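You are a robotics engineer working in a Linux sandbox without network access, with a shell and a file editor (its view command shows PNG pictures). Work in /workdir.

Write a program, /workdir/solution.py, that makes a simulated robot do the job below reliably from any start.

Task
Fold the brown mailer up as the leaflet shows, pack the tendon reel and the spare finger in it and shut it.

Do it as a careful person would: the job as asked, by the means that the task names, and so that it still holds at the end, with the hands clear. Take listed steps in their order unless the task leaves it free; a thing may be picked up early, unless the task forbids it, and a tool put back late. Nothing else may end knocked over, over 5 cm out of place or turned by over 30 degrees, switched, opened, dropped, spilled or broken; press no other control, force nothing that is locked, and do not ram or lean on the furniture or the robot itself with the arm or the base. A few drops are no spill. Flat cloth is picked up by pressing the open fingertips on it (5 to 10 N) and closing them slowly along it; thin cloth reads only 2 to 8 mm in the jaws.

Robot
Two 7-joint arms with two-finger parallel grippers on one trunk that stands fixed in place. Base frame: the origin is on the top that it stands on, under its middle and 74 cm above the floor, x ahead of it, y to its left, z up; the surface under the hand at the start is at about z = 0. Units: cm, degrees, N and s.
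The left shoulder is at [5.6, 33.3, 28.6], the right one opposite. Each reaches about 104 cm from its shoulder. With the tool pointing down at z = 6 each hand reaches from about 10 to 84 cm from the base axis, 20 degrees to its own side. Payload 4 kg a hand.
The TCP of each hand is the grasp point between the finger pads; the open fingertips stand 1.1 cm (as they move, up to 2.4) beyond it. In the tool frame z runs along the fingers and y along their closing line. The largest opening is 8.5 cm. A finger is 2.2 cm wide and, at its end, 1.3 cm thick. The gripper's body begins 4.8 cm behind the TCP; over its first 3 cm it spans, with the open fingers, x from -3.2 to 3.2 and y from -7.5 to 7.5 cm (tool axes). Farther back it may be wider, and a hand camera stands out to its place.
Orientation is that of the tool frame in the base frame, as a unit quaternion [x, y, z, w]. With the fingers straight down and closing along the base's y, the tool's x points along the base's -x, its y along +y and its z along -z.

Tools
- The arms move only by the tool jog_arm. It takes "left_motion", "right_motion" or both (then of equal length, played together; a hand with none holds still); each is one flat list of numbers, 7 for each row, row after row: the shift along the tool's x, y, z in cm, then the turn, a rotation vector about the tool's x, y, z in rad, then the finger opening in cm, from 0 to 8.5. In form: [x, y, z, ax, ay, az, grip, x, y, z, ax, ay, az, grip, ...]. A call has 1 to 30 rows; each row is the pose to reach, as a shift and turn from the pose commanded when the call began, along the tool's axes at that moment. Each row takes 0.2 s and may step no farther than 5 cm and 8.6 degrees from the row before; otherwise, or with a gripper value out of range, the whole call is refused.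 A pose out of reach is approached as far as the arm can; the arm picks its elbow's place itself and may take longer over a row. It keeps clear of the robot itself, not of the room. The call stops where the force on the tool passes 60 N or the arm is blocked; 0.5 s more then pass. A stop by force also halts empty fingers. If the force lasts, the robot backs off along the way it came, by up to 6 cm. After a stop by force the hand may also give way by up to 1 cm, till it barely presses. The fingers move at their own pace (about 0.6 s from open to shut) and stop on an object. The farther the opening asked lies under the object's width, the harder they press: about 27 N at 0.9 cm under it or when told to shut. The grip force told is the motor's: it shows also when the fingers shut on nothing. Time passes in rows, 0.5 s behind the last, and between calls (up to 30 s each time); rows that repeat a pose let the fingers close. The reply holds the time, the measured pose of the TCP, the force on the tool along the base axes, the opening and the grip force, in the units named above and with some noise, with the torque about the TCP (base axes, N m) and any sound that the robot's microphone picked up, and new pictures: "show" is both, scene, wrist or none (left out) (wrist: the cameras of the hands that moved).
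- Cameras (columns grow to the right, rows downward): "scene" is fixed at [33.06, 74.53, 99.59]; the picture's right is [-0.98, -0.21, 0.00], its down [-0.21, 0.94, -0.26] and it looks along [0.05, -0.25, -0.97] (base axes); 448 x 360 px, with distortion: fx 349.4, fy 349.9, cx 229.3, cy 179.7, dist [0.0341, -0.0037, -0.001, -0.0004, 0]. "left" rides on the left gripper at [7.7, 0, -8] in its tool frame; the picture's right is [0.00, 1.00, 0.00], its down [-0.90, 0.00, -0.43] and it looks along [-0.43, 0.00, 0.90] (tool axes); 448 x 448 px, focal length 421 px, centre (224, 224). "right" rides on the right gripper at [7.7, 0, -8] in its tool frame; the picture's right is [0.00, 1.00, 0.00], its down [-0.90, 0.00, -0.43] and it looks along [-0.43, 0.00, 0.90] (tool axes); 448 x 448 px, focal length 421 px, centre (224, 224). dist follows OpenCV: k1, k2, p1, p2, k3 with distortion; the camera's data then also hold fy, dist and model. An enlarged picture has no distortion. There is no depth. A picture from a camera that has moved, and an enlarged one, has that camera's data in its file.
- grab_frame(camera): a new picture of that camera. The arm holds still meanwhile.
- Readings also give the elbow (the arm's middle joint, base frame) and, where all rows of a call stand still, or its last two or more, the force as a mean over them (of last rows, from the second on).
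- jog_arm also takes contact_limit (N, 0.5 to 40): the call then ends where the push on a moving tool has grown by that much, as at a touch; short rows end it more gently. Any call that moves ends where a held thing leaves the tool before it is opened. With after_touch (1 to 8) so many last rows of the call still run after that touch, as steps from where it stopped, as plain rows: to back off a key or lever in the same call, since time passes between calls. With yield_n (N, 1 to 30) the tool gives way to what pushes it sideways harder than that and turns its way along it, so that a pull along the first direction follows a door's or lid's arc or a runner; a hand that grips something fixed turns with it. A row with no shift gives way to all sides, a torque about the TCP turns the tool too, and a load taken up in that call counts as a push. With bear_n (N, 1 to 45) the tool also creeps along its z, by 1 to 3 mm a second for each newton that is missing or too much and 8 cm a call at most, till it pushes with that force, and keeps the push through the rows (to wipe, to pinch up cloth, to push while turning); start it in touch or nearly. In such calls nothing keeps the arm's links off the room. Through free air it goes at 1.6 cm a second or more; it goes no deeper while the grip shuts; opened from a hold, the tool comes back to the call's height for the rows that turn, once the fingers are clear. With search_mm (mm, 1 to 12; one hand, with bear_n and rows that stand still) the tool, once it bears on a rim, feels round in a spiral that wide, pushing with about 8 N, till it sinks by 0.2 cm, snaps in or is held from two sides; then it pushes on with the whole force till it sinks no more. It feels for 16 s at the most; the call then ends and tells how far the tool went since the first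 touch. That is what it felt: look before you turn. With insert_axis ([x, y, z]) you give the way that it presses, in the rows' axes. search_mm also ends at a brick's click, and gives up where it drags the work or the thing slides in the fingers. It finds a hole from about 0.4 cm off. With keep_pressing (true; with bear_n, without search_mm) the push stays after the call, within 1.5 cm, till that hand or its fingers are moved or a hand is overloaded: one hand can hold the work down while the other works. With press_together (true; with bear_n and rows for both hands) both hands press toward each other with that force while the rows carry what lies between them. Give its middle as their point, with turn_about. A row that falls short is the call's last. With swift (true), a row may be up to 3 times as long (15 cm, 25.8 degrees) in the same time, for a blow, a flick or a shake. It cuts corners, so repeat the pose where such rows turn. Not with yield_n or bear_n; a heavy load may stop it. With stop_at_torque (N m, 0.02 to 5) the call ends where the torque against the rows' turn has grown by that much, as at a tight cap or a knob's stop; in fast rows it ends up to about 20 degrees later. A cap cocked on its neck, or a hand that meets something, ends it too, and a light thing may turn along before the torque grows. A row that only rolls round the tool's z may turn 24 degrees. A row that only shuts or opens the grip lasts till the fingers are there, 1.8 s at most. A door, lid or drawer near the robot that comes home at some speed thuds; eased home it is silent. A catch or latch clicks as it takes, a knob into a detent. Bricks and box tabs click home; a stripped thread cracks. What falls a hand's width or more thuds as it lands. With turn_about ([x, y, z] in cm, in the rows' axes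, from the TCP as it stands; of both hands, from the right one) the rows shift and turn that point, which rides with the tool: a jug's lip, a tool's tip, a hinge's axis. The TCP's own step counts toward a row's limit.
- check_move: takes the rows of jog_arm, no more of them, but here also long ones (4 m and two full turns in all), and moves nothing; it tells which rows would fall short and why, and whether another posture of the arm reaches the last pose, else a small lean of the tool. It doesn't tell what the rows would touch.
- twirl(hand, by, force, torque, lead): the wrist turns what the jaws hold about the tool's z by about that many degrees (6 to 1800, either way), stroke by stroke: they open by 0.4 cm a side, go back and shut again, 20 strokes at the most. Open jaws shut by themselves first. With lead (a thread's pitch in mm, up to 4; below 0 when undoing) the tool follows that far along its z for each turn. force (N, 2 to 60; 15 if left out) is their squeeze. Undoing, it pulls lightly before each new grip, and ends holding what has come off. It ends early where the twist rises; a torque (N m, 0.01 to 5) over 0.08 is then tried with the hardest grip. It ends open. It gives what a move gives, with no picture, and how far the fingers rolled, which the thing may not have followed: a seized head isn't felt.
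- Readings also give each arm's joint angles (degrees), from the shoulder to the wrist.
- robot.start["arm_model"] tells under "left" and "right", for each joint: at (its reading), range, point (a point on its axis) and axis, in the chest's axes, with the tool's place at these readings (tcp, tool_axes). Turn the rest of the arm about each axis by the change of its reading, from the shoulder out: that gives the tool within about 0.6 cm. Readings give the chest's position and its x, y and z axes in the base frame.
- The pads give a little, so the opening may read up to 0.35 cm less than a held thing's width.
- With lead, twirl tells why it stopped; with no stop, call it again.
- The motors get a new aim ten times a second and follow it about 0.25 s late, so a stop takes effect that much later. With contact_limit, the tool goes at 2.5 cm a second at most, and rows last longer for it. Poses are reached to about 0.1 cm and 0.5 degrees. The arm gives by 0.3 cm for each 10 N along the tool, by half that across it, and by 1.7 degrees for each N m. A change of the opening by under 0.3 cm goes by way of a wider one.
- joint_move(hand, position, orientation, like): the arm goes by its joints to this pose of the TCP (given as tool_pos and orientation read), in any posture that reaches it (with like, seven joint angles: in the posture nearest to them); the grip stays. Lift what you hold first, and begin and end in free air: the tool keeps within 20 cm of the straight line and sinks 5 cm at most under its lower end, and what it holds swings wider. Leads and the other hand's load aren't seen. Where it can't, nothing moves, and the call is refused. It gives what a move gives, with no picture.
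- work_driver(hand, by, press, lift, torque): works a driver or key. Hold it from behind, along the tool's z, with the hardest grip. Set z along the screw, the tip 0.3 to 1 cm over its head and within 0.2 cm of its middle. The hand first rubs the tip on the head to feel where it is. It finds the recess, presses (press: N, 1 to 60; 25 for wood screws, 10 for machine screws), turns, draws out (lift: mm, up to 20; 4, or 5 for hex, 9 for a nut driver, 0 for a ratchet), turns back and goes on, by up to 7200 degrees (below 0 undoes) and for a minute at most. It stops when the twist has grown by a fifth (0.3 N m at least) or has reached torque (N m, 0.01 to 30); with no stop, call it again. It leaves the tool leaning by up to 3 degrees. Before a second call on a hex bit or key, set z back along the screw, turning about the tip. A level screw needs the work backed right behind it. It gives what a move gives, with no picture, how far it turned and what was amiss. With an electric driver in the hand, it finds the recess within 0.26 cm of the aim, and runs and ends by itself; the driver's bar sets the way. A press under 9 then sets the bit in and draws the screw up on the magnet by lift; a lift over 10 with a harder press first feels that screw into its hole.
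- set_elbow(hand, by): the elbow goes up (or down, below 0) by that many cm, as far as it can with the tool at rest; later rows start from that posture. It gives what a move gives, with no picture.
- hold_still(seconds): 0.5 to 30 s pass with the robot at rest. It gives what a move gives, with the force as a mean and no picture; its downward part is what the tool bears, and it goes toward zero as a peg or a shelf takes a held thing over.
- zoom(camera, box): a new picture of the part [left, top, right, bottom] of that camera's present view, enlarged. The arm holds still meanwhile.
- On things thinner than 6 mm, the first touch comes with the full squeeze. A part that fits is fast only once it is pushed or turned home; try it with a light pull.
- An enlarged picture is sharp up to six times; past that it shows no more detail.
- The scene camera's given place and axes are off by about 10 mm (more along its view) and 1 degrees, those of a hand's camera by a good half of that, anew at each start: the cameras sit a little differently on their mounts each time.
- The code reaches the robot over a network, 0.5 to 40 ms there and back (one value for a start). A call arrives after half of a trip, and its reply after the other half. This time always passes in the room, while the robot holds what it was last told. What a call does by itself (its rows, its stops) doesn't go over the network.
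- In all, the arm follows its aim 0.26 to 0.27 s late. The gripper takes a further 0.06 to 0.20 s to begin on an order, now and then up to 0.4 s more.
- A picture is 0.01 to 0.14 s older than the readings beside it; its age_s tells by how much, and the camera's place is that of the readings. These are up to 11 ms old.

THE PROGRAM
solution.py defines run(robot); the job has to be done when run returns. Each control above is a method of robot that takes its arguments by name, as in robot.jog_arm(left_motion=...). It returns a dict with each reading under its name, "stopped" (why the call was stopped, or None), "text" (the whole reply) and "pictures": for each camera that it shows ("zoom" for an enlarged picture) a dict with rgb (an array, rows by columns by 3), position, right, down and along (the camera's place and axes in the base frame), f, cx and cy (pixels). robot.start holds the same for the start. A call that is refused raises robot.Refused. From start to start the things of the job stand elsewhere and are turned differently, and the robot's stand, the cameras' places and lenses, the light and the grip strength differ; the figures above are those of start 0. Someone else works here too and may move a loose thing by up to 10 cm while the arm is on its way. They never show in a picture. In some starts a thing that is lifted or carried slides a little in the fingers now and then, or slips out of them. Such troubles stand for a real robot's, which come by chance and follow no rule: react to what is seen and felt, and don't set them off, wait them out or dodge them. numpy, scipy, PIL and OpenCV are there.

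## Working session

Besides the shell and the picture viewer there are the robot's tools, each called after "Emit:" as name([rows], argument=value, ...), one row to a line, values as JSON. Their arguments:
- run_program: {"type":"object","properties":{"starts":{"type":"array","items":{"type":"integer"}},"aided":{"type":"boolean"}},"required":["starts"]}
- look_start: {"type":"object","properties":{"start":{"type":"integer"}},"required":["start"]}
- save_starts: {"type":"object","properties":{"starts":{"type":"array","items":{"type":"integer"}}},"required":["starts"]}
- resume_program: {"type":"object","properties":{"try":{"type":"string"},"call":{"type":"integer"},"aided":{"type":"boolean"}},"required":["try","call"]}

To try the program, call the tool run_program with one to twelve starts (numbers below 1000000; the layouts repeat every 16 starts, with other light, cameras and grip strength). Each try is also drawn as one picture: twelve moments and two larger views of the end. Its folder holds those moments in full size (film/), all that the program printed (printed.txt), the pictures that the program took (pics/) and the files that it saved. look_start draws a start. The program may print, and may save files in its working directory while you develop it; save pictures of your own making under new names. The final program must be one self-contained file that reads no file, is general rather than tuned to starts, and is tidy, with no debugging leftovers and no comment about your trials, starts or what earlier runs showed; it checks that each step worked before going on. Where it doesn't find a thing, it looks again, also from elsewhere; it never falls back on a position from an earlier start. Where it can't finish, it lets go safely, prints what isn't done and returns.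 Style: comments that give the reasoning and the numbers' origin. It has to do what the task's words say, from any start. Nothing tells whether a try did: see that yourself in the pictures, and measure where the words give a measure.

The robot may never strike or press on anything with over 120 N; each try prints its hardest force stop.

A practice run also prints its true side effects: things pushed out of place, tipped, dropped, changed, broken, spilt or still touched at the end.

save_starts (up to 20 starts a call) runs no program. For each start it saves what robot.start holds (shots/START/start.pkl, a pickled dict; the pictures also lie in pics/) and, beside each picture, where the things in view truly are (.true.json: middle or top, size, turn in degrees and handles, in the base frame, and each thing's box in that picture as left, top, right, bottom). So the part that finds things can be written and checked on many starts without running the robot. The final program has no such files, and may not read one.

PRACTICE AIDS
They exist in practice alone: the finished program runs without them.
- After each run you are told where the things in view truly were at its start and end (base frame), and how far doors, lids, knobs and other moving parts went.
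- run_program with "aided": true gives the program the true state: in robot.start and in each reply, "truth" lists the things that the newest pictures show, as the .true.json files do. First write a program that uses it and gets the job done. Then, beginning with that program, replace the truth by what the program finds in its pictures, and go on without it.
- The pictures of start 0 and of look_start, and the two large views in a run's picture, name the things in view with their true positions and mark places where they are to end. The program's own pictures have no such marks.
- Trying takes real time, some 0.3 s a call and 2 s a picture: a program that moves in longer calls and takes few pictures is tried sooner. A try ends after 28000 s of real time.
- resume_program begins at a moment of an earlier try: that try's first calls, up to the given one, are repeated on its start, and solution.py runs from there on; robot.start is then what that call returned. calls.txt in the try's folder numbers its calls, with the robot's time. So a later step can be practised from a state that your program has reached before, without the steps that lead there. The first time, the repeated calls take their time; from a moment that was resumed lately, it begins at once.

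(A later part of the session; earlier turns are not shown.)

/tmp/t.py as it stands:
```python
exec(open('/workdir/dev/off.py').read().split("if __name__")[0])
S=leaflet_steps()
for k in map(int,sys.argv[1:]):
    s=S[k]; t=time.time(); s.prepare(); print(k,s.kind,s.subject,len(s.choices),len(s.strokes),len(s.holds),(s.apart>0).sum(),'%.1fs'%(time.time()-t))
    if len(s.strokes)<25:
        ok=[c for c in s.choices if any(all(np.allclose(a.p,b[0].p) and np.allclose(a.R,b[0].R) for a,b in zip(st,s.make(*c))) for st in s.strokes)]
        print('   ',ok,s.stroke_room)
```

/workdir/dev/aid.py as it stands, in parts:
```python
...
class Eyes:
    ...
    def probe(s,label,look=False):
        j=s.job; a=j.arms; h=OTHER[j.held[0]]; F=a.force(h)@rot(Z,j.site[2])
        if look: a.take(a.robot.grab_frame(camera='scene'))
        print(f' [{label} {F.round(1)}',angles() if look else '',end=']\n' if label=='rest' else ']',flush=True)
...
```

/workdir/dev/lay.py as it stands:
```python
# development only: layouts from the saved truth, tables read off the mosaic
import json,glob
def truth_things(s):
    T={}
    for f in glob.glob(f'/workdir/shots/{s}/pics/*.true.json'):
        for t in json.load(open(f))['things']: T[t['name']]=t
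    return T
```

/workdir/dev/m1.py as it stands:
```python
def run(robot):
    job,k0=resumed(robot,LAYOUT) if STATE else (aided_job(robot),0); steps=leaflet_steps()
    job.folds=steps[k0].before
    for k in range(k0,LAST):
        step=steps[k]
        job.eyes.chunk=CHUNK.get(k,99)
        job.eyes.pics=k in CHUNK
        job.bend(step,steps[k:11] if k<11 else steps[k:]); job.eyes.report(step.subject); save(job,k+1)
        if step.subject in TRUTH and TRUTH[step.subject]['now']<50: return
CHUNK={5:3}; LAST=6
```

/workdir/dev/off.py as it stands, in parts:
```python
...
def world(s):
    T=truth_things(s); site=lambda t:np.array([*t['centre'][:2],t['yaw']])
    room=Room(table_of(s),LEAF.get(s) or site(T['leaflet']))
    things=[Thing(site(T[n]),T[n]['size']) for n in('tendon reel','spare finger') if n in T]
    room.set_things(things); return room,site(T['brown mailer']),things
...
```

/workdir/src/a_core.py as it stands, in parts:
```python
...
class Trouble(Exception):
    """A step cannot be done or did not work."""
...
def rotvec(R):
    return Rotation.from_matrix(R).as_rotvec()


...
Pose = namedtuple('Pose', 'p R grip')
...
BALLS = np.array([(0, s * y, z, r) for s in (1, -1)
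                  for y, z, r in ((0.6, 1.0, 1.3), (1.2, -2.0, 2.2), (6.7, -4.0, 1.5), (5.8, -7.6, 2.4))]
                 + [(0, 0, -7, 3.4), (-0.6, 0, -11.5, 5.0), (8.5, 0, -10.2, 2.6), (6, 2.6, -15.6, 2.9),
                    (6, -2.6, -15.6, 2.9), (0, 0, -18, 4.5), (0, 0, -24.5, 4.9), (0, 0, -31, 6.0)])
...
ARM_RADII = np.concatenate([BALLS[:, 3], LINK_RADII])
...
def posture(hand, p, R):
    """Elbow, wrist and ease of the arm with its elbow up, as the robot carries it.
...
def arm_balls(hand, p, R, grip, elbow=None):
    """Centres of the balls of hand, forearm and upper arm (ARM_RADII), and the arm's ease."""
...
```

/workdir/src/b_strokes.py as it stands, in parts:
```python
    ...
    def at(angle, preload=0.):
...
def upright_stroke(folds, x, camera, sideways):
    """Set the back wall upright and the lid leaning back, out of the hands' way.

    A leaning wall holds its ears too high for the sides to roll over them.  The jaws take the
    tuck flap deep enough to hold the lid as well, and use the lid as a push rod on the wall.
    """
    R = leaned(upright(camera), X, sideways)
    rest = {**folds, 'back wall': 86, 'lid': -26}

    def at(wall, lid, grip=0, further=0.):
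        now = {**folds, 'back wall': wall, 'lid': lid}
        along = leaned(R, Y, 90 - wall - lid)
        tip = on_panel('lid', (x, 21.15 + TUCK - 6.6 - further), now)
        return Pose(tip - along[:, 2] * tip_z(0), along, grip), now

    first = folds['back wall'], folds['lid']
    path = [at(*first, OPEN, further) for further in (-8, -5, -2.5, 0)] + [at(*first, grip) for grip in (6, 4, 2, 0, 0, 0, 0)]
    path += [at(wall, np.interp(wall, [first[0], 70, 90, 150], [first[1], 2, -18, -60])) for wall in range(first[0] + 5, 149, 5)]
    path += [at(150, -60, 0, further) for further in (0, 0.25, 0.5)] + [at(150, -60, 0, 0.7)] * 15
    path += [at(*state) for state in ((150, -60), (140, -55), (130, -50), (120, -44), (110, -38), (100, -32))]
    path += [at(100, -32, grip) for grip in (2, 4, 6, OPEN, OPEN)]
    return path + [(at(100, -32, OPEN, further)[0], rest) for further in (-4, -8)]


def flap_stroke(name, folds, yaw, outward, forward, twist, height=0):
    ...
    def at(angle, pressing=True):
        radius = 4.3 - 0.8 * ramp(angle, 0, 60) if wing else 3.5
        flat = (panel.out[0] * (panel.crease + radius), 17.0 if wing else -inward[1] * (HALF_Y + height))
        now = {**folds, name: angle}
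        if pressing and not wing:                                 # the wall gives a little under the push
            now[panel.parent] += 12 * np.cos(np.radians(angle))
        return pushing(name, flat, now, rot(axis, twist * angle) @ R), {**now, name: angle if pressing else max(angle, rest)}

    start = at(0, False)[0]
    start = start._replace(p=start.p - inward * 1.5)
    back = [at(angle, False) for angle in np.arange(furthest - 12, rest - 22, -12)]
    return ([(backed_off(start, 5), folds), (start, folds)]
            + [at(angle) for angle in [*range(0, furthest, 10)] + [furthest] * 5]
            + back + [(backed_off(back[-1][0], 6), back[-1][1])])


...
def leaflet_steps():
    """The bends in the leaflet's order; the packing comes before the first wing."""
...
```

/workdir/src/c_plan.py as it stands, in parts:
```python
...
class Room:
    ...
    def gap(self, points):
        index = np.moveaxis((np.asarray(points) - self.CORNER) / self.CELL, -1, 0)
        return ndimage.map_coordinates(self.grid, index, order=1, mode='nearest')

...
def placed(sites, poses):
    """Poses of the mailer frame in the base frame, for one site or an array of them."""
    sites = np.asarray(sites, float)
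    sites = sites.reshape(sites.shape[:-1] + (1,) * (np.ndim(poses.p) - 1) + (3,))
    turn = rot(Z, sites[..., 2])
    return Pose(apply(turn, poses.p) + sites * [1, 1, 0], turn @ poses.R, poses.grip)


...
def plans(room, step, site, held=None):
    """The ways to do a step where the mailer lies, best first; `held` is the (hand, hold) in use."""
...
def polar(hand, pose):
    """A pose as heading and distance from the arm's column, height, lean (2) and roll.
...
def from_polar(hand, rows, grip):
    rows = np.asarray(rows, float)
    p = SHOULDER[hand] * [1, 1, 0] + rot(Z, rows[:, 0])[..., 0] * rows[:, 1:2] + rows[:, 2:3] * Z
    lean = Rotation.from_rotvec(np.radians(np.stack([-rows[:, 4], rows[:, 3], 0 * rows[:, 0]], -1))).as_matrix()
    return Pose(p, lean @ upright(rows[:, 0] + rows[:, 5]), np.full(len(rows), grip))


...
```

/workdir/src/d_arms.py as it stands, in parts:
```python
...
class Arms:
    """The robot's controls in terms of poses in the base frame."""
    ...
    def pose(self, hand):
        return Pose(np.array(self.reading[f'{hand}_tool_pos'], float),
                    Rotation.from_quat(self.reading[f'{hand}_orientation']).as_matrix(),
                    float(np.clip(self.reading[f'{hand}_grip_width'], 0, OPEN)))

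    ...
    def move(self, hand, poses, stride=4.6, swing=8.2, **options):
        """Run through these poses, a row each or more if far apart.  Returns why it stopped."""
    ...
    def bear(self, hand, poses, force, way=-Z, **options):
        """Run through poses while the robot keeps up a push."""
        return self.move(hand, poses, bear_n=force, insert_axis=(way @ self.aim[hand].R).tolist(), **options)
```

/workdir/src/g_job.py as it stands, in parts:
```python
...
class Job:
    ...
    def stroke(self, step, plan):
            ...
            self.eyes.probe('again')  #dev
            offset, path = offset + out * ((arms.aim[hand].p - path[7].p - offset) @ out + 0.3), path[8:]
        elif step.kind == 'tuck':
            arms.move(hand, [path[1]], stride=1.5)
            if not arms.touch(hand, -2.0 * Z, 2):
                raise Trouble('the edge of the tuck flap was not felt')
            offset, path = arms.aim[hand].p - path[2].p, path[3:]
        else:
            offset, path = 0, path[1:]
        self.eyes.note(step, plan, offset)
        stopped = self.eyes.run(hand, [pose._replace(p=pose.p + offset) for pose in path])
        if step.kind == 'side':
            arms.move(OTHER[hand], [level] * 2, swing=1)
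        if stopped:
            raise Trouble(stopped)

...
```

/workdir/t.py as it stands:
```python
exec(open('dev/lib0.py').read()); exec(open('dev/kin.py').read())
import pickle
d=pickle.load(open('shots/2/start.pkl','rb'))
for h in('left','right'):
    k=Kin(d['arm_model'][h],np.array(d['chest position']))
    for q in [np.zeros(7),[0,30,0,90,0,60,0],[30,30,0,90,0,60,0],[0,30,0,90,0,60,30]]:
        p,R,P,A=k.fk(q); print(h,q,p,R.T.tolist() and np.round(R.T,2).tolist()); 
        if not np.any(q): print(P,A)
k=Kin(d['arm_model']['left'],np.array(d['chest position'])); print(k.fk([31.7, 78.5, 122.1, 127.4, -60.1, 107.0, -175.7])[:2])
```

Emit:
resume_program(try="040_start2", call=83, aided=true)

```text
start 2: the program crashed; ended at 256 s after 25 calls; force stops 1, the hardest at 60 N; side effects: wh mailer left inner is still touched; picture: runs/041_start2/film.png
truly, at the start (base frame, cm): brown mailer middle [27.5, 43.4, 0.1], turned -108.0 degrees; tendon reel middle [49.2, 59.3, 0.9], turned 172.0 degrees; brown mailer inside top [27.9, 43.3, 0.3], turned -108.0 degrees; spare finger middle [38.3, 64.7, 1.0], turned -44.0 degrees; brown mailer back wall middle [35.3, 40.9, 0.1], turned to -0.0 degrees (shut 90.0, open 0.0); leaflet middle [57.6, 15.3, 13.3], turned -138.0 degrees; brown mailer left back ear middle [38.4, 51.0, 0.1], turned to 0.0 degrees (shut 90.0, open 0.0); brown mailer lid middle [42.9, 38.4, 0.1], turned to -0.0 degrees (shut 90.0, open 0.0); brown mailer left lid wing middle [46.0, 47.8, 0.1], turned to 0.0 degrees (shut 90.0, open 0.0); brown mailer left outer wall middle [31.2, 54.6, 0.1], turned to -0.0 degrees (shut 90.0, open 0.0); brown mailer left wall top middle [32.2, 57.7, 0.1], turned to -0.0 degrees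 (shut 90.0, open 0.0); brown mailer tuck flap middle [50.2, 36.0, 0.1], turned to -0.0 degrees (shut 90.0, open 0.0); brown mailer right back ear middle [31.8, 30.8, 0.1], turned to 0.0 degrees (shut 90.0, open 0.0); brown mailer right lid wing middle [39.8, 28.9, 0.1], turned to 0.0 degrees (shut 90.0, open 0.0); brown mailer left inner wall middle [33.2, 60.8, 0.1], turned to -0.0 degrees (shut 90.0, open 0.0); brown mailer front wall middle [19.8, 45.9, 0.1], turned to 0.0 degrees (shut 90.0, open 0.0)
truly, at the end (base frame, cm): brown mailer middle [32.7, 35.5, 0.2], turned -132.0 degrees; tendon reel middle [49.2, 59.3, 0.9], turned 172.0 degrees; brown mailer inside top [33.0, 35.3, 0.3], turned -132.0 degrees; spare finger middle [38.3, 64.7, 1.0], turned -44.0 degrees; brown mailer left inner wall middle [44.9, 49.1, 0.1], turned to 0.6 degrees (shut 90.0, open 0.0); brown mailer right lid wing middle [35.3, 19.9, 8.1], turned to 0.0 degrees (shut 90.0, open 0.0); brown mailer right back ear middle [30.8, 23.0, 2.5], turned to -11.0 degrees (shut 90.0, open 0.0); brown mailer left outer wall middle [40.6, 44.3, 0.1], turned to 0.2 degrees (shut 90.0, open 0.0); brown mailer left front ear middle [35.9, 45.6, 3.5], turned to 58.5 degrees (shut 90.0, open 0.0); brown mailer right wall top middle [22.7, 24.3, 0.2], turned to -0.1 degrees (shut 90.0, open 0.0); brown mailer right outer wall middle [24.9, 26.8, 0.2], turned to -0.1 degrees (shut 90.0, open 0.0); brown mailer right inner wall middle [20.5, 21.9, 0.2], turned to 0.1 degrees (shut 90.0, open 0.0); brown mailer lid middle [41.9, 27.3, 8.1], turned to -28.6 degrees (shut 90.0, open 0.0); brown mailer back wall middle [37.7, 31.1, 2.8], turned to 60.6 degrees (shut 90.0, open 0.0); brown mailer left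 lid wing middle [48.6, 34.7, 8.1], turned to 0.1 degrees (shut 90.0, open 0.0); brown mailer tuck flap middle [46.8, 23.0, 12.1], turned to -0.2 degrees (shut 90.0, open 0.0)
truly, parts that move: brown mailer back wall turns from 90 (shut) to 0 (open) degrees: -0 at the start, -0 to 150.3 on the way, 60.6 at the end; brown mailer left back ear turns from 90 (shut) to 0 (open) degrees: 0 at the start, -27.4 to 62.8 on the way, 62.6 at the end; brown mailer lid turns from 90 (shut) to 0 (open) degrees: -0 at the start, -60.2 to 18.5 on the way, -28.6 at the end; brown mailer left lid wing turns from 90 (shut) to 0 (open) degrees: 0 at the start, 0 to 0.1 on the way, 0.1 at the end; brown mailer left outer wall turns from 90 (shut) to 0 (open) degrees: -0 at the start, -0.1 to 0.3 on the way, 0.2 at the end; brown mailer left wall top turns from 90 (shut) to 0 (open) degrees: -0 at the start, -1 to -0 on the way, -0.6 at the end; brown mailer tuck flap turns from 90 (shut) to 0 (open) degrees: -0 at the start, -2.2 to 1.5 on the way, -0.2 at the end; brown mailer right back ear turns from 90 (shut) to 0 (open) degrees: 0 at the start, -27.4 to 0.1 on the way, -11 at the end
   stop: stopped in row 5 (right hand): the held thing left the tool; the commanded pose is now the measured one
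  site error [1.14 0.13] 0.3
   bw=74 e=0.0,0.0,0.0 fw=70 lbe=63 lfe=59 lid=-28 rbe=-12 rfe=-1
   e=0.0,-0.2,-0.0 liw=1 lwt=-1
right back ear: right margin 2.6 axis [ 0.59 -0.21  0.78] cam [ 0.57 -0.58 -0.58] tip [11.88  6.51  2.63] | hold flap [-17.7    0.    -0.14] [-0. -0.  1.] | offset [0. 0. 0.] call 106
   stop: stopped in row 4 (left hand): the force on the tool passed its limit at 60 N (the readings are from after the stop); the commanded pose is now the mea
   3/26 z3 F [ 0. -1.  0.] err [0. 0. 0.] g 0.00 bw=61 e=-0.3,-1.5,-4.0 lfe=58 lid=-29 liw=0 lwt=0 rbe=-11 H [ 0. -1.  5.]
Traceback (most recent call last):
  File "solution.py", line 1485, in run
    job.bend(step,steps[k:11] if k<11 else steps[k:]); job.eyes.report(step.subject); save(job,k+1)
    ~~~~~~~~^^^^^^^^^^^^^^^^^^^^^^^^^^^^^^^^^^^^^^^^^
  File "solution.py", line 1383, in bend
    self.stroke(step, plan)
    ~~~~~~~~~~~^^^^^^^^^^^^
  File "solution.py", line 1363, in stroke
    raise Trouble(stopped)
<run_path>.Trouble: stopped in row 4 (left hand): the force on the tool passed its limit at 60 N (the readings are from after the stop); the commanded pose is now the measured one
```

```bash
cd /workdir; ls runs/041_start2/film; ./sheet v/s41.png 4 0.9 runs/041_start2/z*.png runs/041_start2/film/*1[01]*.png; tail -12 runs/041_start2/calls.txt
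```

```text
00_106s.png
01_114s.png
02_122s.png
03_129s.png
04_137s.png
05_148s.png
06_175s.png
07_213s.png
08_225s.png
09_231s.png
10_244s.png
11_256s.png
97 230.9 s zoom
98 233.3 s jog_arm
99 239.1 s jog_arm
100 240.4 s jog_arm
101 242.1 s jog_arm
102 244.3 s jog_arm
103 245.6 s jog_arm
104 247.0 s jog_arm
105 254.1 s jog_arm
106 254.1 s zoom
107 255.5 s jog_arm
108 255.5 s zoom
```

View /workdir/runs/041_start2/film.png

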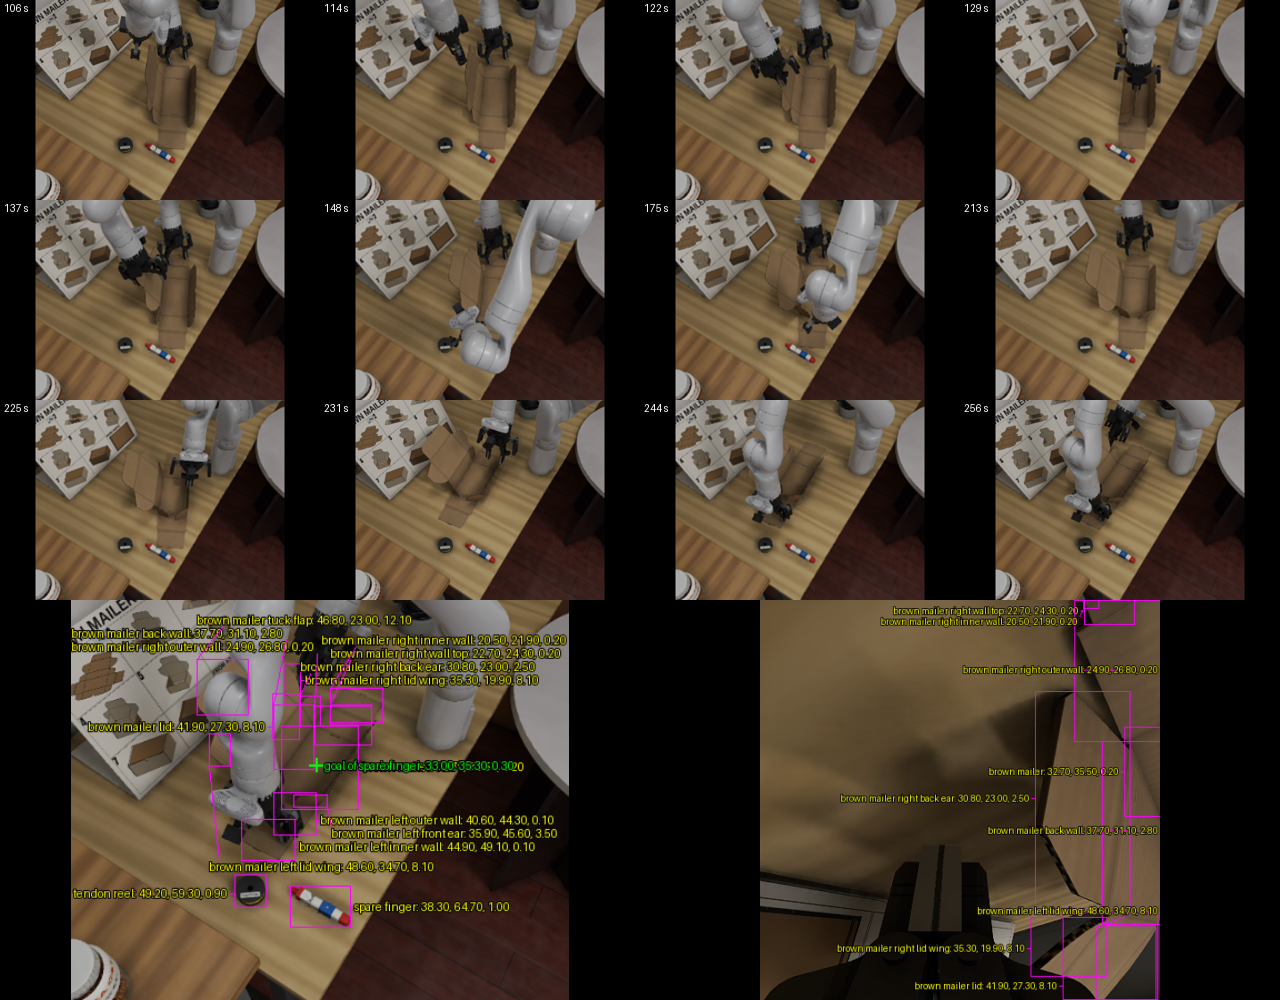

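```bash
cd /workdir; python - <<'E'
s=open('src/b_strokes.py').read()
s=s.replace("for further in (0, 0.25, 0.5)] + [at(150, -60, 0, 0.7)] * 15","for further in (0, 0.25, 0.5, 0.75, 1.0)] + [at(150, -60, 0, 1.25)] * 100")
s=s.replace("rest = {**folds, 'back wall': 86, 'lid': -26}","rest = {**folds, 'back wall': 86, 'lid': -28, 'left back ear': -14, 'right back ear': -14}")
s=s.replace("""    start = at(0, False)[0]
    start = start._replace(p=start.p - inward * 1.5)
""","""    first = min(folds.get(name, 0), 0)
    start = at(first, False)[0]
    start = start._replace(p=start.p - inward * 2.2)
""").replace("[*range(0, furthest, 10)] + [furthest] * 5","[*range(first, furthest, 10)] + [furthest] * 5")
open('src/b_strokes.py','w').write(s)
s=open('src/g_job.py').read()
s=s.replace("""        else:
            offset, path = 0, path[1:]
""","""        else:
            if arms.move(hand, [path[1]], contact_limit=5):
                raise Trouble('the finger met the card too early')
            offset, path = 0, path[2:]
""")
open('src/g_job.py','w').write(s)
E
sed -i 's/^CHUNK=.*/CHUNK={2:25}; LAST=7/; s/job.eyes.pics=k in CHUNK/job.eyes.pics=True/' dev/m1.py; ./rs runs/035_start2 2 dev/m1.py; python /tmp/t.py 2 3
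```

```text
resume 035_start2 call 57Traceback (most recent call last):
  File "/tmp/t.py", line 4, in <module>
    s=S[k]; t=time.time(); s.prepare(); print(k,s.kind,s.subject,len(s.choices),len(s.strokes),len(s.holds),(s.apart>0).sum(),'%.1fs'%(time.time()-t))
                           ~~~~~~~~~^^
  File "<string>", line 665, in prepare
  File "<string>", line 632, in stacked
TypeError: Pose.__new__() missing 3 required positional arguments: 'p', 'R', and 'grip'
```

Emit:
resume_program(try="035_start2", call=57, aided=true)

```text
start 2: the program crashed; ended at 106 s after 0 calls; force stops 0; side effects: wh mailer right inner is still touched; picture: runs/042_start2/film.png
truly, at the start (base frame, cm): brown mailer middle [27.5, 43.4, 0.1], turned -108.0 degrees; tendon reel middle [49.2, 59.3, 0.9], turned 172.0 degrees; brown mailer inside top [27.9, 43.3, 0.3], turned -108.0 degrees; spare finger middle [38.3, 64.7, 1.0], turned -44.0 degrees; brown mailer back wall middle [35.3, 40.9, 0.1], turned to -0.0 degrees (shut 90.0, open 0.0); leaflet middle [57.6, 15.3, 13.3], turned -138.0 degrees; brown mailer left back ear middle [38.4, 51.0, 0.1], turned to 0.0 degrees (shut 90.0, open 0.0); brown mailer lid middle [42.9, 38.4, 0.1], turned to -0.0 degrees (shut 90.0, open 0.0); brown mailer left lid wing middle [46.0, 47.8, 0.1], turned to 0.0 degrees (shut 90.0, open 0.0); brown mailer left outer wall middle [31.2, 54.6, 0.1], turned to -0.0 degrees (shut 90.0, open 0.0); brown mailer left wall top middle [32.2, 57.7, 0.1], turned to -0.0 degrees (shut 90.0, open 0.0); brown mailer tuck flap middle [50.2, 36.0, 0.1], turned to -0.0 degrees (shut 90.0, open 0.0); brown mailer right back ear middle [31.8, 30.8, 0.1], turned to 0.0 degrees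 (shut 90.0, open 0.0); brown mailer right lid wing middle [39.8, 28.9, 0.1], turned to 0.0 degrees (shut 90.0, open 0.0); brown mailer left inner wall middle [33.2, 60.8, 0.1], turned to -0.0 degrees (shut 90.0, open 0.0); brown mailer front wall middle [19.8, 45.9, 0.1], turned to 0.0 degrees (shut 90.0, open 0.0)
truly, at the end (base frame, cm): brown mailer middle [27.5, 43.5, 0.1], turned -108.0 degrees; tendon reel middle [49.2, 59.3, 0.9], turned 172.0 degrees; brown mailer inside top [27.8, 43.4, 0.3], turned -108.0 degrees; spare finger middle [38.3, 64.7, 1.0], turned -44.0 degrees; brown mailer right inner wall middle [21.8, 26.1, 0.1], turned to 1.1 degrees (shut 90.0, open 0.0); brown mailer right wall top middle [22.8, 29.2, 0.1], turned to -1.0 degrees (shut 90.0, open 0.0); brown mailer right outer wall middle [23.8, 32.3, 0.1], turned to -0.0 degrees (shut 90.0, open 0.0); brown mailer right back ear middle [30.3, 31.4, 2.7], turned to 0.1 degrees (shut 90.0, open 0.0); brown mailer tuck flap middle [36.6, 40.5, 18.1], turned to 1.5 degrees (shut 90.0, open 0.0); brown mailer right front ear middle [18.3, 35.3, 2.8], turned to -1.2 degrees (shut 90.0, open 0.0); brown mailer right lid wing middle [32.5, 31.4, 10.5], turned to 0.0 degrees (shut 90.0, open 0.0); brown mailer lid middle [35.6, 40.8, 10.5], turned to 18.5 degrees (shut 90.0, open 0.0); brown mailer back wall middle [33.6, 41.5, 2.8], turned to 63.2 degrees (shut 90.0, open 0.0); brown mailer front wall middle [21.6, 45.4, 2.9], turned to 69.6 degrees (shut 90.0, open 0.0); brown mailer left lid wing middle [38.7, 50.3, 10.5], turned to 0.1 degrees (shut 90.0, open 0.0); brown mailer left back ear middle [36.9, 51.6, 2.7], turned to 0.1 degrees (shut 90.0, open 0.0)
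truly, parts that move: brown mailer back wall turns from 90 (shut) to 0 (open) degrees: -0 at the start, -0 to 63.2 on the way, 63.2 at the end; brown mailer left back ear turns from 90 (shut) to 0 (open) degrees: 0 at the start, 0 to 0.1 on the way, 0.1 at the end; brown mailer lid turns from 90 (shut) to 0 (open) degrees: -0 at the start, -0 to 18.5 on the way, 18.5 at the end; brown mailer left lid wing turns from 90 (shut) to 0 (open) degrees: 0 at the start, 0 to 0.1 on the way, 0.1 at the end; brown mailer left outer wall turns from 90 (shut) to 0 (open) degrees: -0 at the start, -0 to -0 on the way, -0 at the end; brown mailer left wall top turns from 90 (shut) to 0 (open) degrees: -0 at the start, -0 to -0 on the way, -0 at the end; brown mailer tuck flap turns from 90 (shut) to 0 (open) degrees: -0 at the start, -0 to 1.5 on the way, 1.5 at the end; brown mailer right back ear turns from 90 (shut) to 0 (open) degrees: 0 at the start, 0 to 0.1 on the way, 0.1 at the end
Traceback (most recent call last):
  File "solution.py", line 1488, in run
    job.bend(step,steps[k:11] if k<11 else steps[k:]); job.eyes.report(step.subject); save(job,k+1)
    ~~~~~~~~^^^^^^^^^^^^^^^^^^^^^^^^^^^^^^^^^^^^^^^^^
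  File "solution.py", line 1369, in bend
    plan = next(plans(self.room, step, self.site, self.held), None)
  File "solution.py", line 873, in plans
    strokes, holds = margins(room, step.prepare(), site, worker)
                                   ~~~~~~~~~~~~^^
  File "solution.py", line 665, in prepare
    self.keys = stacked([stacked(some(stroke, 9)) for stroke in self.strokes])
                ~~~~~~~^^^^^^^^^^^^^^^^^^^^^^^^^^^^^^^^^^^^^^^^^^^^^^^^^^^^^^^
  File "solution.py", line 632, in stacked
    return Pose(*(np.array(part, float) for part in zip(*poses)))
TypeError: Pose.__new__() missing 3 required positional arguments: 'p', 'R', and 'grip'
```

```bash
cd /workdir; python - <<'E'
s=open('src/b_strokes.py').read()
s=s.replace("    path += [at(150, -60, 0, further) for further in (0, 0.25, 0.5, 0.75, 1.0)] + [at(150, -60, 0, 1.25)] * 100\n","")
s=s.replace("range(first[0] + 5, 149, 5)]","range(first[0] + 5, 147, 5)]")
open('src/b_strokes.py','w').write(s)
s=open('src/g_job.py').read()
s=s.replace("""            offset, path = 0, path[2:]
""","""            offset, path = 0, path[2:]
        if step.kind == 'upright':
            # Near 150 degrees the ears come up against the sides; from there on it takes force and time.
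            lowest = np.argmin([pose.p[2] for pose in path]) + 1
            arms.move(hand, path[:lowest])
            for _ in range(4):
                arms.bear(hand, [arms.aim[hand]] * 30, 35)
                self.eyes.probe('press', True)  #dev
            path = path[lowest:]
""")
open('src/g_job.py','w').write(s)
E
sed -i 's/^CHUNK=.*/CHUNK={2:5}; LAST=7/' dev/m1.py; ./rs runs/035_start2 2 dev/m1.py; python /tmp/t.py 2 3
```

```text
resume 035_start2 call 57
2 upright back wall 18 18 30 534 0.9s
    [(-4, 0, 0), (-4, 0, -12), (-4, 0, 12), (-4, 180, 0), (-4, 180, -12), (-4, 180, 12), (0, 0, 0), (0, 0, -12), (0, 0, 12), (0, 180, 0), (0, 180, -12), (0, 180, 12), (4, 0, 0), (4, 0, -12), (4, 0, 12), (4, 180, 0), (4, 180, -12), (4, 180, 12)] [0.6 0.6 0.6 0.6 0.6 0.6 0.6 0.6 0.6 0.6 0.6 0.6 0.6 0.6 0.6 0.6 0.6 0.6]
3 ear left back ear 384 26 54 780 3.8s
```

Emit:
resume_program(try="035_start2", call=57, aided=true)

```text
start 2: the program ran to its end; ended at 300 s after 58 calls; force stops 0; side effects: wh mailer right back ear is still touched; wh mailer left inner is still touched; picture: runs/043_start2/film.png
truly, at the start (base frame, cm): brown mailer middle [27.5, 43.4, 0.1], turned -108.0 degrees; tendon reel middle [49.2, 59.3, 0.9], turned 172.0 degrees; brown mailer inside top [27.9, 43.3, 0.3], turned -108.0 degrees; spare finger middle [38.3, 64.7, 1.0], turned -44.0 degrees; brown mailer back wall middle [35.3, 40.9, 0.1], turned to -0.0 degrees (shut 90.0, open 0.0); leaflet middle [57.6, 15.3, 13.3], turned -138.0 degrees; brown mailer left back ear middle [38.4, 51.0, 0.1], turned to 0.0 degrees (shut 90.0, open 0.0); brown mailer lid middle [42.9, 38.4, 0.1], turned to -0.0 degrees (shut 90.0, open 0.0); brown mailer left lid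 wing middle [46.0, 47.8, 0.1], turned to 0.0 degrees (shut 90.0, open 0.0); brown mailer left outer wall middle [31.2, 54.6, 0.1], turned to -0.0 degrees (shut 90.0, open 0.0); brown mailer left wall top middle [32.2, 57.7, 0.1], turned to -0.0 degrees (shut 90.0, open 0.0); brown mailer tuck flap middle [50.2, 36.0, 0.1], turned to -0.0 degrees (shut 90.0, open 0.0); brown mailer right back ear middle [31.8, 30.8, 0.1], turned to 0.0 degrees (shut 90.0, open 0.0); brown mailer right lid wing middle [39.8, 28.9, 0.1], turned to 0.0 degrees (shut 90.0, open 0.0); brown mailer left inner wall middle [33.2, 60.8, 0.1], turned to -0.0 degrees (shut 90.0, open 0.0); brown mailer front wall middle [19.8, 45.9, 0.1], turned to 0.0 degrees (shut 90.0, open 0.0)
truly, at the end (base frame, cm): brown mailer middle [33.2, 35.3, 0.1], turned -130.0 degrees; tendon reel middle [49.2, 59.3, 0.9], turned 172.0 degrees; brown mailer inside top [33.6, 35.1, 0.3], turned -130.0 degrees; spare finger middle [38.3, 64.7, 1.0], turned -44.0 degrees; brown mailer left inner wall middle [44.9, 49.4, 0.1], turned to 1.4 degrees (shut 90.0, open 0.0); brown mailer right back ear middle [30.2, 24.0, 3.0], turned to 7.2 degrees (shut 90.0, open 0.0); brown mailer left outer wall middle [40.8, 44.4, 0.1], turned to -0.0 degrees (shut 90.0, open 0.0); brown mailer right outer wall middle [25.7, 26.3, 0.1], turned to 0.1 degrees (shut 90.0, open 0.0); brown mailer right wall top middle [23.6, 23.8, 0.1], turned to -0.1 degrees (shut 90.0, open 0.0); brown mailer right lid wing middle [33.8, 21.9, 9.7], turned to 0.0 degrees (shut 90.0, open 0.0); brown mailer right inner wall middle [21.5, 21.3, 0.1], turned to 0.1 degrees (shut 90.0, open 0.0); brown mailer left back ear middle [41.7, 40.5, 3.1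], turned to 64.9 degrees (shut 90.0, open 0.0); brown mailer left front ear middle [36.0, 45.3, 3.5], turned to 61.5 degrees (shut 90.0, open 0.0); brown mailer right front ear middle [21.7, 31.1, 2.8], turned to -1.0 degrees (shut 90.0, open 0.0); brown mailer back wall middle [37.3, 32.0, 3.2], turned to 87.8 degrees (shut 90.0, open 0.0); brown mailer left lid wing middle [46.5, 37.3, 9.7], turned to 0.1 degrees (shut 90.0, open 0.0)
truly, parts that move: brown mailer back wall turns from 90 (shut) to 0 (open) degrees: -0 at the start, -0 to 141.6 on the way, 87.8 at the end; brown mailer left back ear turns from 90 (shut) to 0 (open) degrees: 0 at the start, -80.3 to 65.1 on the way, 64.9 at the end; brown mailer lid turns from 90 (shut) to 0 (open) degrees: -0 at the start, -80.8 to 18.5 on the way, -43.6 at the end; brown mailer left lid wing turns from 90 (shut) to 0 (open) degrees: 0 at the start, 0 to 0.1 on the way, 0.1 at the end; brown mailer left outer wall turns from 90 (shut) to 0 (open) degrees: -0 at the start, -0.1 to 0.3 on the way, -0 at the end; brown mailer left wall top turns from 90 (shut) to 0 (open) degrees: -0 at the start, -1.3 to 1.1 on the way, -1.3 at the end; brown mailer tuck flap turns from 90 (shut) to 0 (open) degrees: -0 at the start, -1.9 to 4 on the way, 0.6 at the end; brown mailer right back ear turns from 90 (shut) to 0 (open) degrees: 0 at the start, -80.3 to 7.2 on the way, 7.2 at the end
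=-80 lfe=-1 lid=-80 rbe=-80 rfe=-1 riw=1 rwt=-1 tf=3] [press [ 5.4 -4.1 34.7] bw=142 fw=70 lbe=-80 lfe=-1 lid=-80 rbe=-80 rfe=-1 riw=1 rwt=-1 tf=3] [press [ 5.  -4.  34.7] bw=142 fw=70 lbe=-80 lfe=-1 lid=-81 rbe=-80 rfe=-1 riw=1 rwt=-1 tf=3] [press [ 4.7 -3.9 34.8] bw=142 fw=70 lbe=-80 lfe=-1 lid=-80 rbe=-80 rfe=-1 riw=1 rwt=-1 tf=3]   bw=142 e=0.7,-0.2,-0.2 fw=70 lbe=-80 lfe=-1 lid=-80 rbe=-80 rfe=-1 riw=1 tf=3
back wall: left margin 1.8 axis [-0.    0.28  0.96] cam [1. 0. 0.] tip [-4.   11.45 16.21] | hold flap [17.63 -0.04  0.39] [0.3  0.17 0.94] | offset [0. 0. 0.] call 71
   5/12 z2 F [-8.3 -1.8  9.4] err [-0.18 -0.15 -1.1 ] g 0.35 bw=106 e=0.7,0.0,-1.2 lbe=-46 lid=-43 rbe=-46 rwt=-1 tf=4 H [ 2.  1. 35.]
   10/12 z3 F [-0.1  0.4  0.5] err [-0.16 -0.29 -0.99] g 8.50 lid=-42 tf=0 H [ 2.  1. 35.]
   12/12 z4 F [ 0.6  0.4 -0.2] err [ 0.3   0.19 -1.39] g 8.50 bw=96 H [ 2.  1. 34.]
== back wall t=161 call 78 z5: bw=96 fw=70 lbe=-46 lfe=-1 lid=-42 rbe=-46 rfe=-1 riw=1 rwt=-1 | site [  28.24   44.06 -108.74] err [ 0.71 -0.33] -0.3 0
   e=0.7,-0.4,-0.3
left back ear: left margin 1.2 axis [-0.57  0.26  0.78] cam [-0.82 -0.08 -0.57] tip [-10.88   7.02   2.55] | hold flap [17.63 -0.04  0.39] [0.3  0.17 0.94] | offset [0. 0. 0.] call 82
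== left back ear t=186 call 84 z7: bw=96 fw=70 lbe=65 lfe=-1 liw=1 lwt=1 lid=-42 rbe=-46 rfe=-1 riw=1 rwt=-1 | site [  28.     44.13 -108.15] err [ 0.78 -0.37] 0.1 0
   e=0.8,-0.3,0.1 lbe=65 liw=1 lwt=1
left front ear: left margin 3.0 axis [-0.31 -0.    0.95] cam [0.67 0.71 0.22] tip [-11.57  -6.96   2.4 ] | hold flap [17.63 -0.04  0.39] [0.3  0.17 0.94] | offset [0. 0. 0.] call 88
== left front ear t=207 call 90 z9: bw=96 fw=70 lbe=65 lfe=62 liw=1 lwt=1 lid=-42 rbe=-46 rfe=-1 riw=1 | site [  28.07   44.13 -108.4 ] err [ 0.78 -0.34] 0.4 0
   stop: stopped in row 6 (right hand): the held thing left the tool; the commanded pose is now the measured one
  site error [0.63 0.14] 0.8
   bw=85 e=0.0,0.0,0.0 lfe=62 lid=-44 riw=0 rwt=0
   e=0.0,-0.2,-0.0 lwt=-1
right back ear: right margin 1.4 axis [ 0.59 -0.21  0.78] cam [ 0.57 -0.58 -0.58] tip [11.67  7.46  1.8 ] | hold flap [-17.7    0.    -0.14] [-0. -0.  1.] | offset [0. 0. 0.] call 113
   ~ right hand out of reach, approached as far as the arm can: row 6 (row 6: the arm would meet the robot's body; short by 0.7 cm and 0.0 degrees)
== right back ear t=300 call 115 z12: bw=88 fw=70 lbe=65 lfe=62 liw=1 lwt=-1 lid=-44 rbe=7 rfe=-1 | site [  33.73   35.04 -128.02] err [ 0.12 -0.58] -2.0 0
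```

```bash
cd /workdir; ./sheet v/s43.png 3 1.0 runs/043_start2/z0[1259]*.png runs/043_start2/z1[02]*.png; head -c 700 runs/043_start2/printed.txt
```

```text
 [press [ 6.5 -3.1 29.6] bw=142 fw=70 lbe=-80 lfe=-1 lid=-80 rbe=-80 rfe=-1 riw=1 rwt=-1 tf=3] [press [ 5.4 -4.1 34.7] bw=142 fw=70 lbe=-80 lfe=-1 lid=-80 rbe=-80 rfe=-1 riw=1 rwt=-1 tf=3] [press [ 5.  -4.  34.7] bw=142 fw=70 lbe=-80 lfe=-1 lid=-81 rbe=-80 rfe=-1 riw=1 rwt=-1 tf=3] [press [ 4.7 -3.9 34.8] bw=142 fw=70 lbe=-80 lfe=-1 lid=-80 rbe=-80 rfe=-1 riw=1 rwt=-1 tf=3]   bw=142 e=0.7,-0.2,-0.2 fw=70 lbe=-80 lfe=-1 lid=-80 rbe=-80 rfe=-1 riw=1 tf=3
back wall: left margin 1.8 axis [-0.    0.28  0.96] cam [1. 0. 0.] tip [-4.   11.45 16.21] | hold flap [17.63 -0.04  0.39] [0.3  0.17 0.94] | offset [0. 0. 0.] call 71
   5/12 z2 F [-8.3 -1.8  9.4] err [-0.18 -0.15 -1.1 ] g 0.35 bw=106 e=0.7,0
```

View /workdir/v/s43.png

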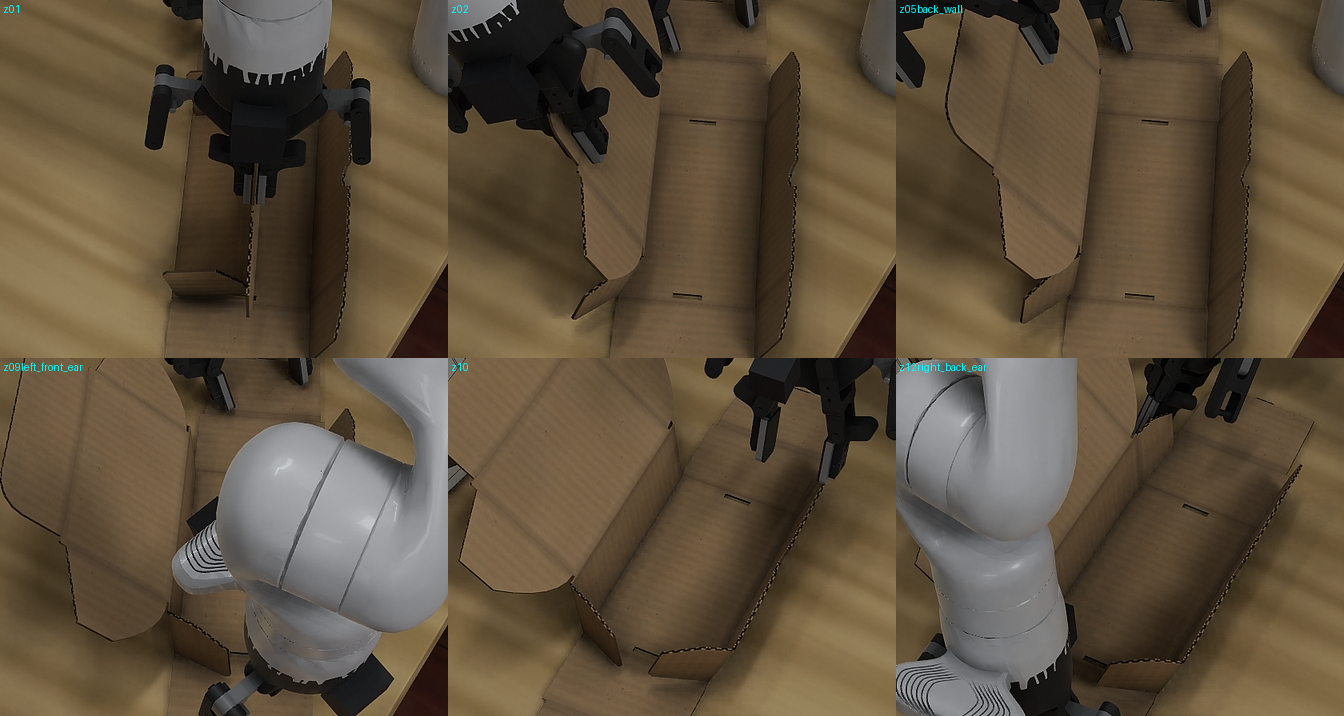

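```bash
cd /workdir; cat > /tmp/t2.py <<'E'
exec(open('/workdir/dev/off.py').read().split("if __name__")[0])
S=leaflet_steps(); room,_,_=world(2); site=np.array([33.73,35.04,-128.02])
p=next(plans(room,S[5],site)); print(p.worker,p.margin)
for k in range(2,12):
    P=placed(site,p.stroke[k]); e,w,ease=posture('right',P.p,P.R); b=arm_balls('right',*P)[0]
    g=room.gap(b)-ARM_RADII; g[len(BALLS)+5:len(BALLS)+7]=99
    print(k,P.p,'wrist',w,'elbow',e,'ease %.1f'%ease,'gap %.1f'%g.min(),g.argmin(),b[g.argmin()])
E
python /tmp/t2.py; grep -rh "robot's body" runs/*/printed.txt | cut -c1-200 | sort | uniq -c | sort -rn | head; python - <<'E'
import pickle
s=pickle.load(open('/workdir/shots/0/start.pkl','rb')); print(s.keys()); print(s['arm_model']['right'])
E
```

```text
right 1.8102362036705015
2 [31.2 20.4  3.7] wrist [14.8 10.1 27.9] elbow [12.3 -2.3 56.6] ease 1.9 gap 6.6 6 [30.9 12.8  5.3]
3 [30.6 20.7  3.6] wrist [14.3 10.3 27.7] elbow [11.9 -2.1 56.5] ease 2.1 gap 7.0 6 [30.3 13.   5.2]
4 [30.1 21.   3.4] wrist [13.8 10.6 27.6] elbow [11.5 -1.9 56.4] ease 2.3 gap 7.4 6 [29.8 13.4  5.1]
5 [29.6 21.4  3.3] wrist [13.3 11.  27.5] elbow [11.2 -1.7 56.2] ease 2.5 gap 7.9 6 [29.3 13.7  5. ]
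6 [29.2 21.8  3.2] wrist [12.9 11.5 27.3] elbow [10.9 -1.4 55.9] ease 2.8 gap 8.3 6 [28.9 14.2  4.8]
7 [28.8 22.3  3. ] wrist [12.5 12.  27.2] elbow [10.6 -1.1 55.7] ease 3.1 gap 8.8 6 [28.5 14.7  4.7]
8 [28.4 22.9  2.8] wrist [12.1 12.6 27. ] elbow [10.3 -0.8 55.4] ease 3.4 gap 8.4 11 [14.6 19.6 12.1]
9 [28.  23.4  2.7] wrist [11.7 13.1 26.9] elbow [10.  -0.6 55.1] ease 3.7 gap 7.8 11 [14.3 20.1 12. ]
10 [27.9 24.   2.7] wrist [11.6 13.7 26.9] elbow [ 9.9 -0.4 54.9] ease 4.0 gap 7.2 11 [14.1 20.7 11.9]
11 [27.9 24.7  2.7] wrist [11.6 14.3 26.9] elbow [ 9.9 -0.2 54.7] ease 4.4 gap 6.7 11 [14.1 21.3 12. ]
      1    ~ right hand out of reach, approached as far as the arm can: row 6 (row 6: the arm would meet the robot's body; short by 0.7 cm and 0.0 degrees)
dict_keys(['stopped', 'text', 't', 'left_tool_pos', 'left_orientation', 'left_wrist_force', 'left_wrist_torque', 'left_grip_width', 'left_gripper_force', 'left_joint angles', 'left_elbow', 'right_tool_pos', 'right_orientation', 'right_wrist_force', 'right_wrist_torque', 'right_grip_width', 'right_gripper_force', 'right_joint angles', 'right_elbow', 'chest position', 'chest axes', 'pictures', 'arm_model'])
{'at': [45.2, 23.14, -1.23, 88.64, 0.5, 68.19, 133.48], 'range': [[-175.0, 175.0], [-126.0, 126.0], [-175.0, 175.0], [2.0, 145.0], [-175.0, 175.0], [-117.0, 117.0], [-175.0, 175.0]], 'point': [[6.0, -33.0, -12.83], [6.38, -33.38, 0.0], [12.66, -27.96, 19.35], [18.02, -21.66, 38.7], [30.88, -7.17, 30.98], [37.63, -0.02, 27.05], [37.63, 0.01, 10.3]], 'axis': [[0.0, 0.0, 1.0], [-0.7096, 0.7047, 0.0], [-0.2769, -0.2788, -0.9196], [-0.7234, 0.6904, 0.0085], [-0.639, -0.674, 0.3708], [-0.7256, 0.6881, 0.0003], [-0.0003, -0.0007, 1.0]], 'slides': [False, False, False, False, False, False, False], 'tcp': [37.63, 0.02, -3.9],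 'tool_axes': [[-1.0, 0.0, -0.0003], [0.0, 1.0, 0.0007], [0.0003, 0.0007, -1.0]]}
```

```bash
cd /workdir; cat > dev/m6.py <<'E'
def run(robot):
    arms=Arms(robot); out=[]; rnd=np.random.default_rng(1)
    def check(hand,poses):
        o=arms.aim[hand]
        m=[float(v) for row in poses for v in (*(row.p-o.p)@o.R,*rotvec(o.R.T@row.R),4)]
        return robot.check_move(**{f'{hand}_motion':m})
    hand='right'; n=0; t0=time.time()
    while n<260 and time.time()-t0<400:
        # from a comfortable pose towards a random one near the trunk
        a=polar(hand,arms.aim[hand])
        b=np.array([rnd.uniform(30,150),rnd.uniform(15,62),rnd.uniform(3,30),*rnd.uniform(-38,38,2),rnd.uniform(-120,120)])
        mid=np.r_[a[0],b[1]*.5+22,b[2:]]
        rows=np.concatenate([np.linspace(a,mid,5)[1:],np.linspace(mid,b,27)[1:]])
        P=from_polar(hand,rows,4)
        if posture(hand,P.p,P.R)[2].min()<0: continue
        poses=[Pose(*x) for x in zip(*P)]
        try: r=check(hand,poses)
        except robot.Refused as e: print('refused',e); continue
        out.append((P.p,P.R,r['text'])); n+=1
        if n<4: print(r['text'][:700],{k:v for k,v in r.items() if k!='text'})
    pickle.dump((out,{k:v for k,v in robot.start.items() if k!='pictures'}),open('checks.pkl','wb')); print(n,time.time()-t0)
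E
./build dev/m6.py
```

```text
(no output)
```

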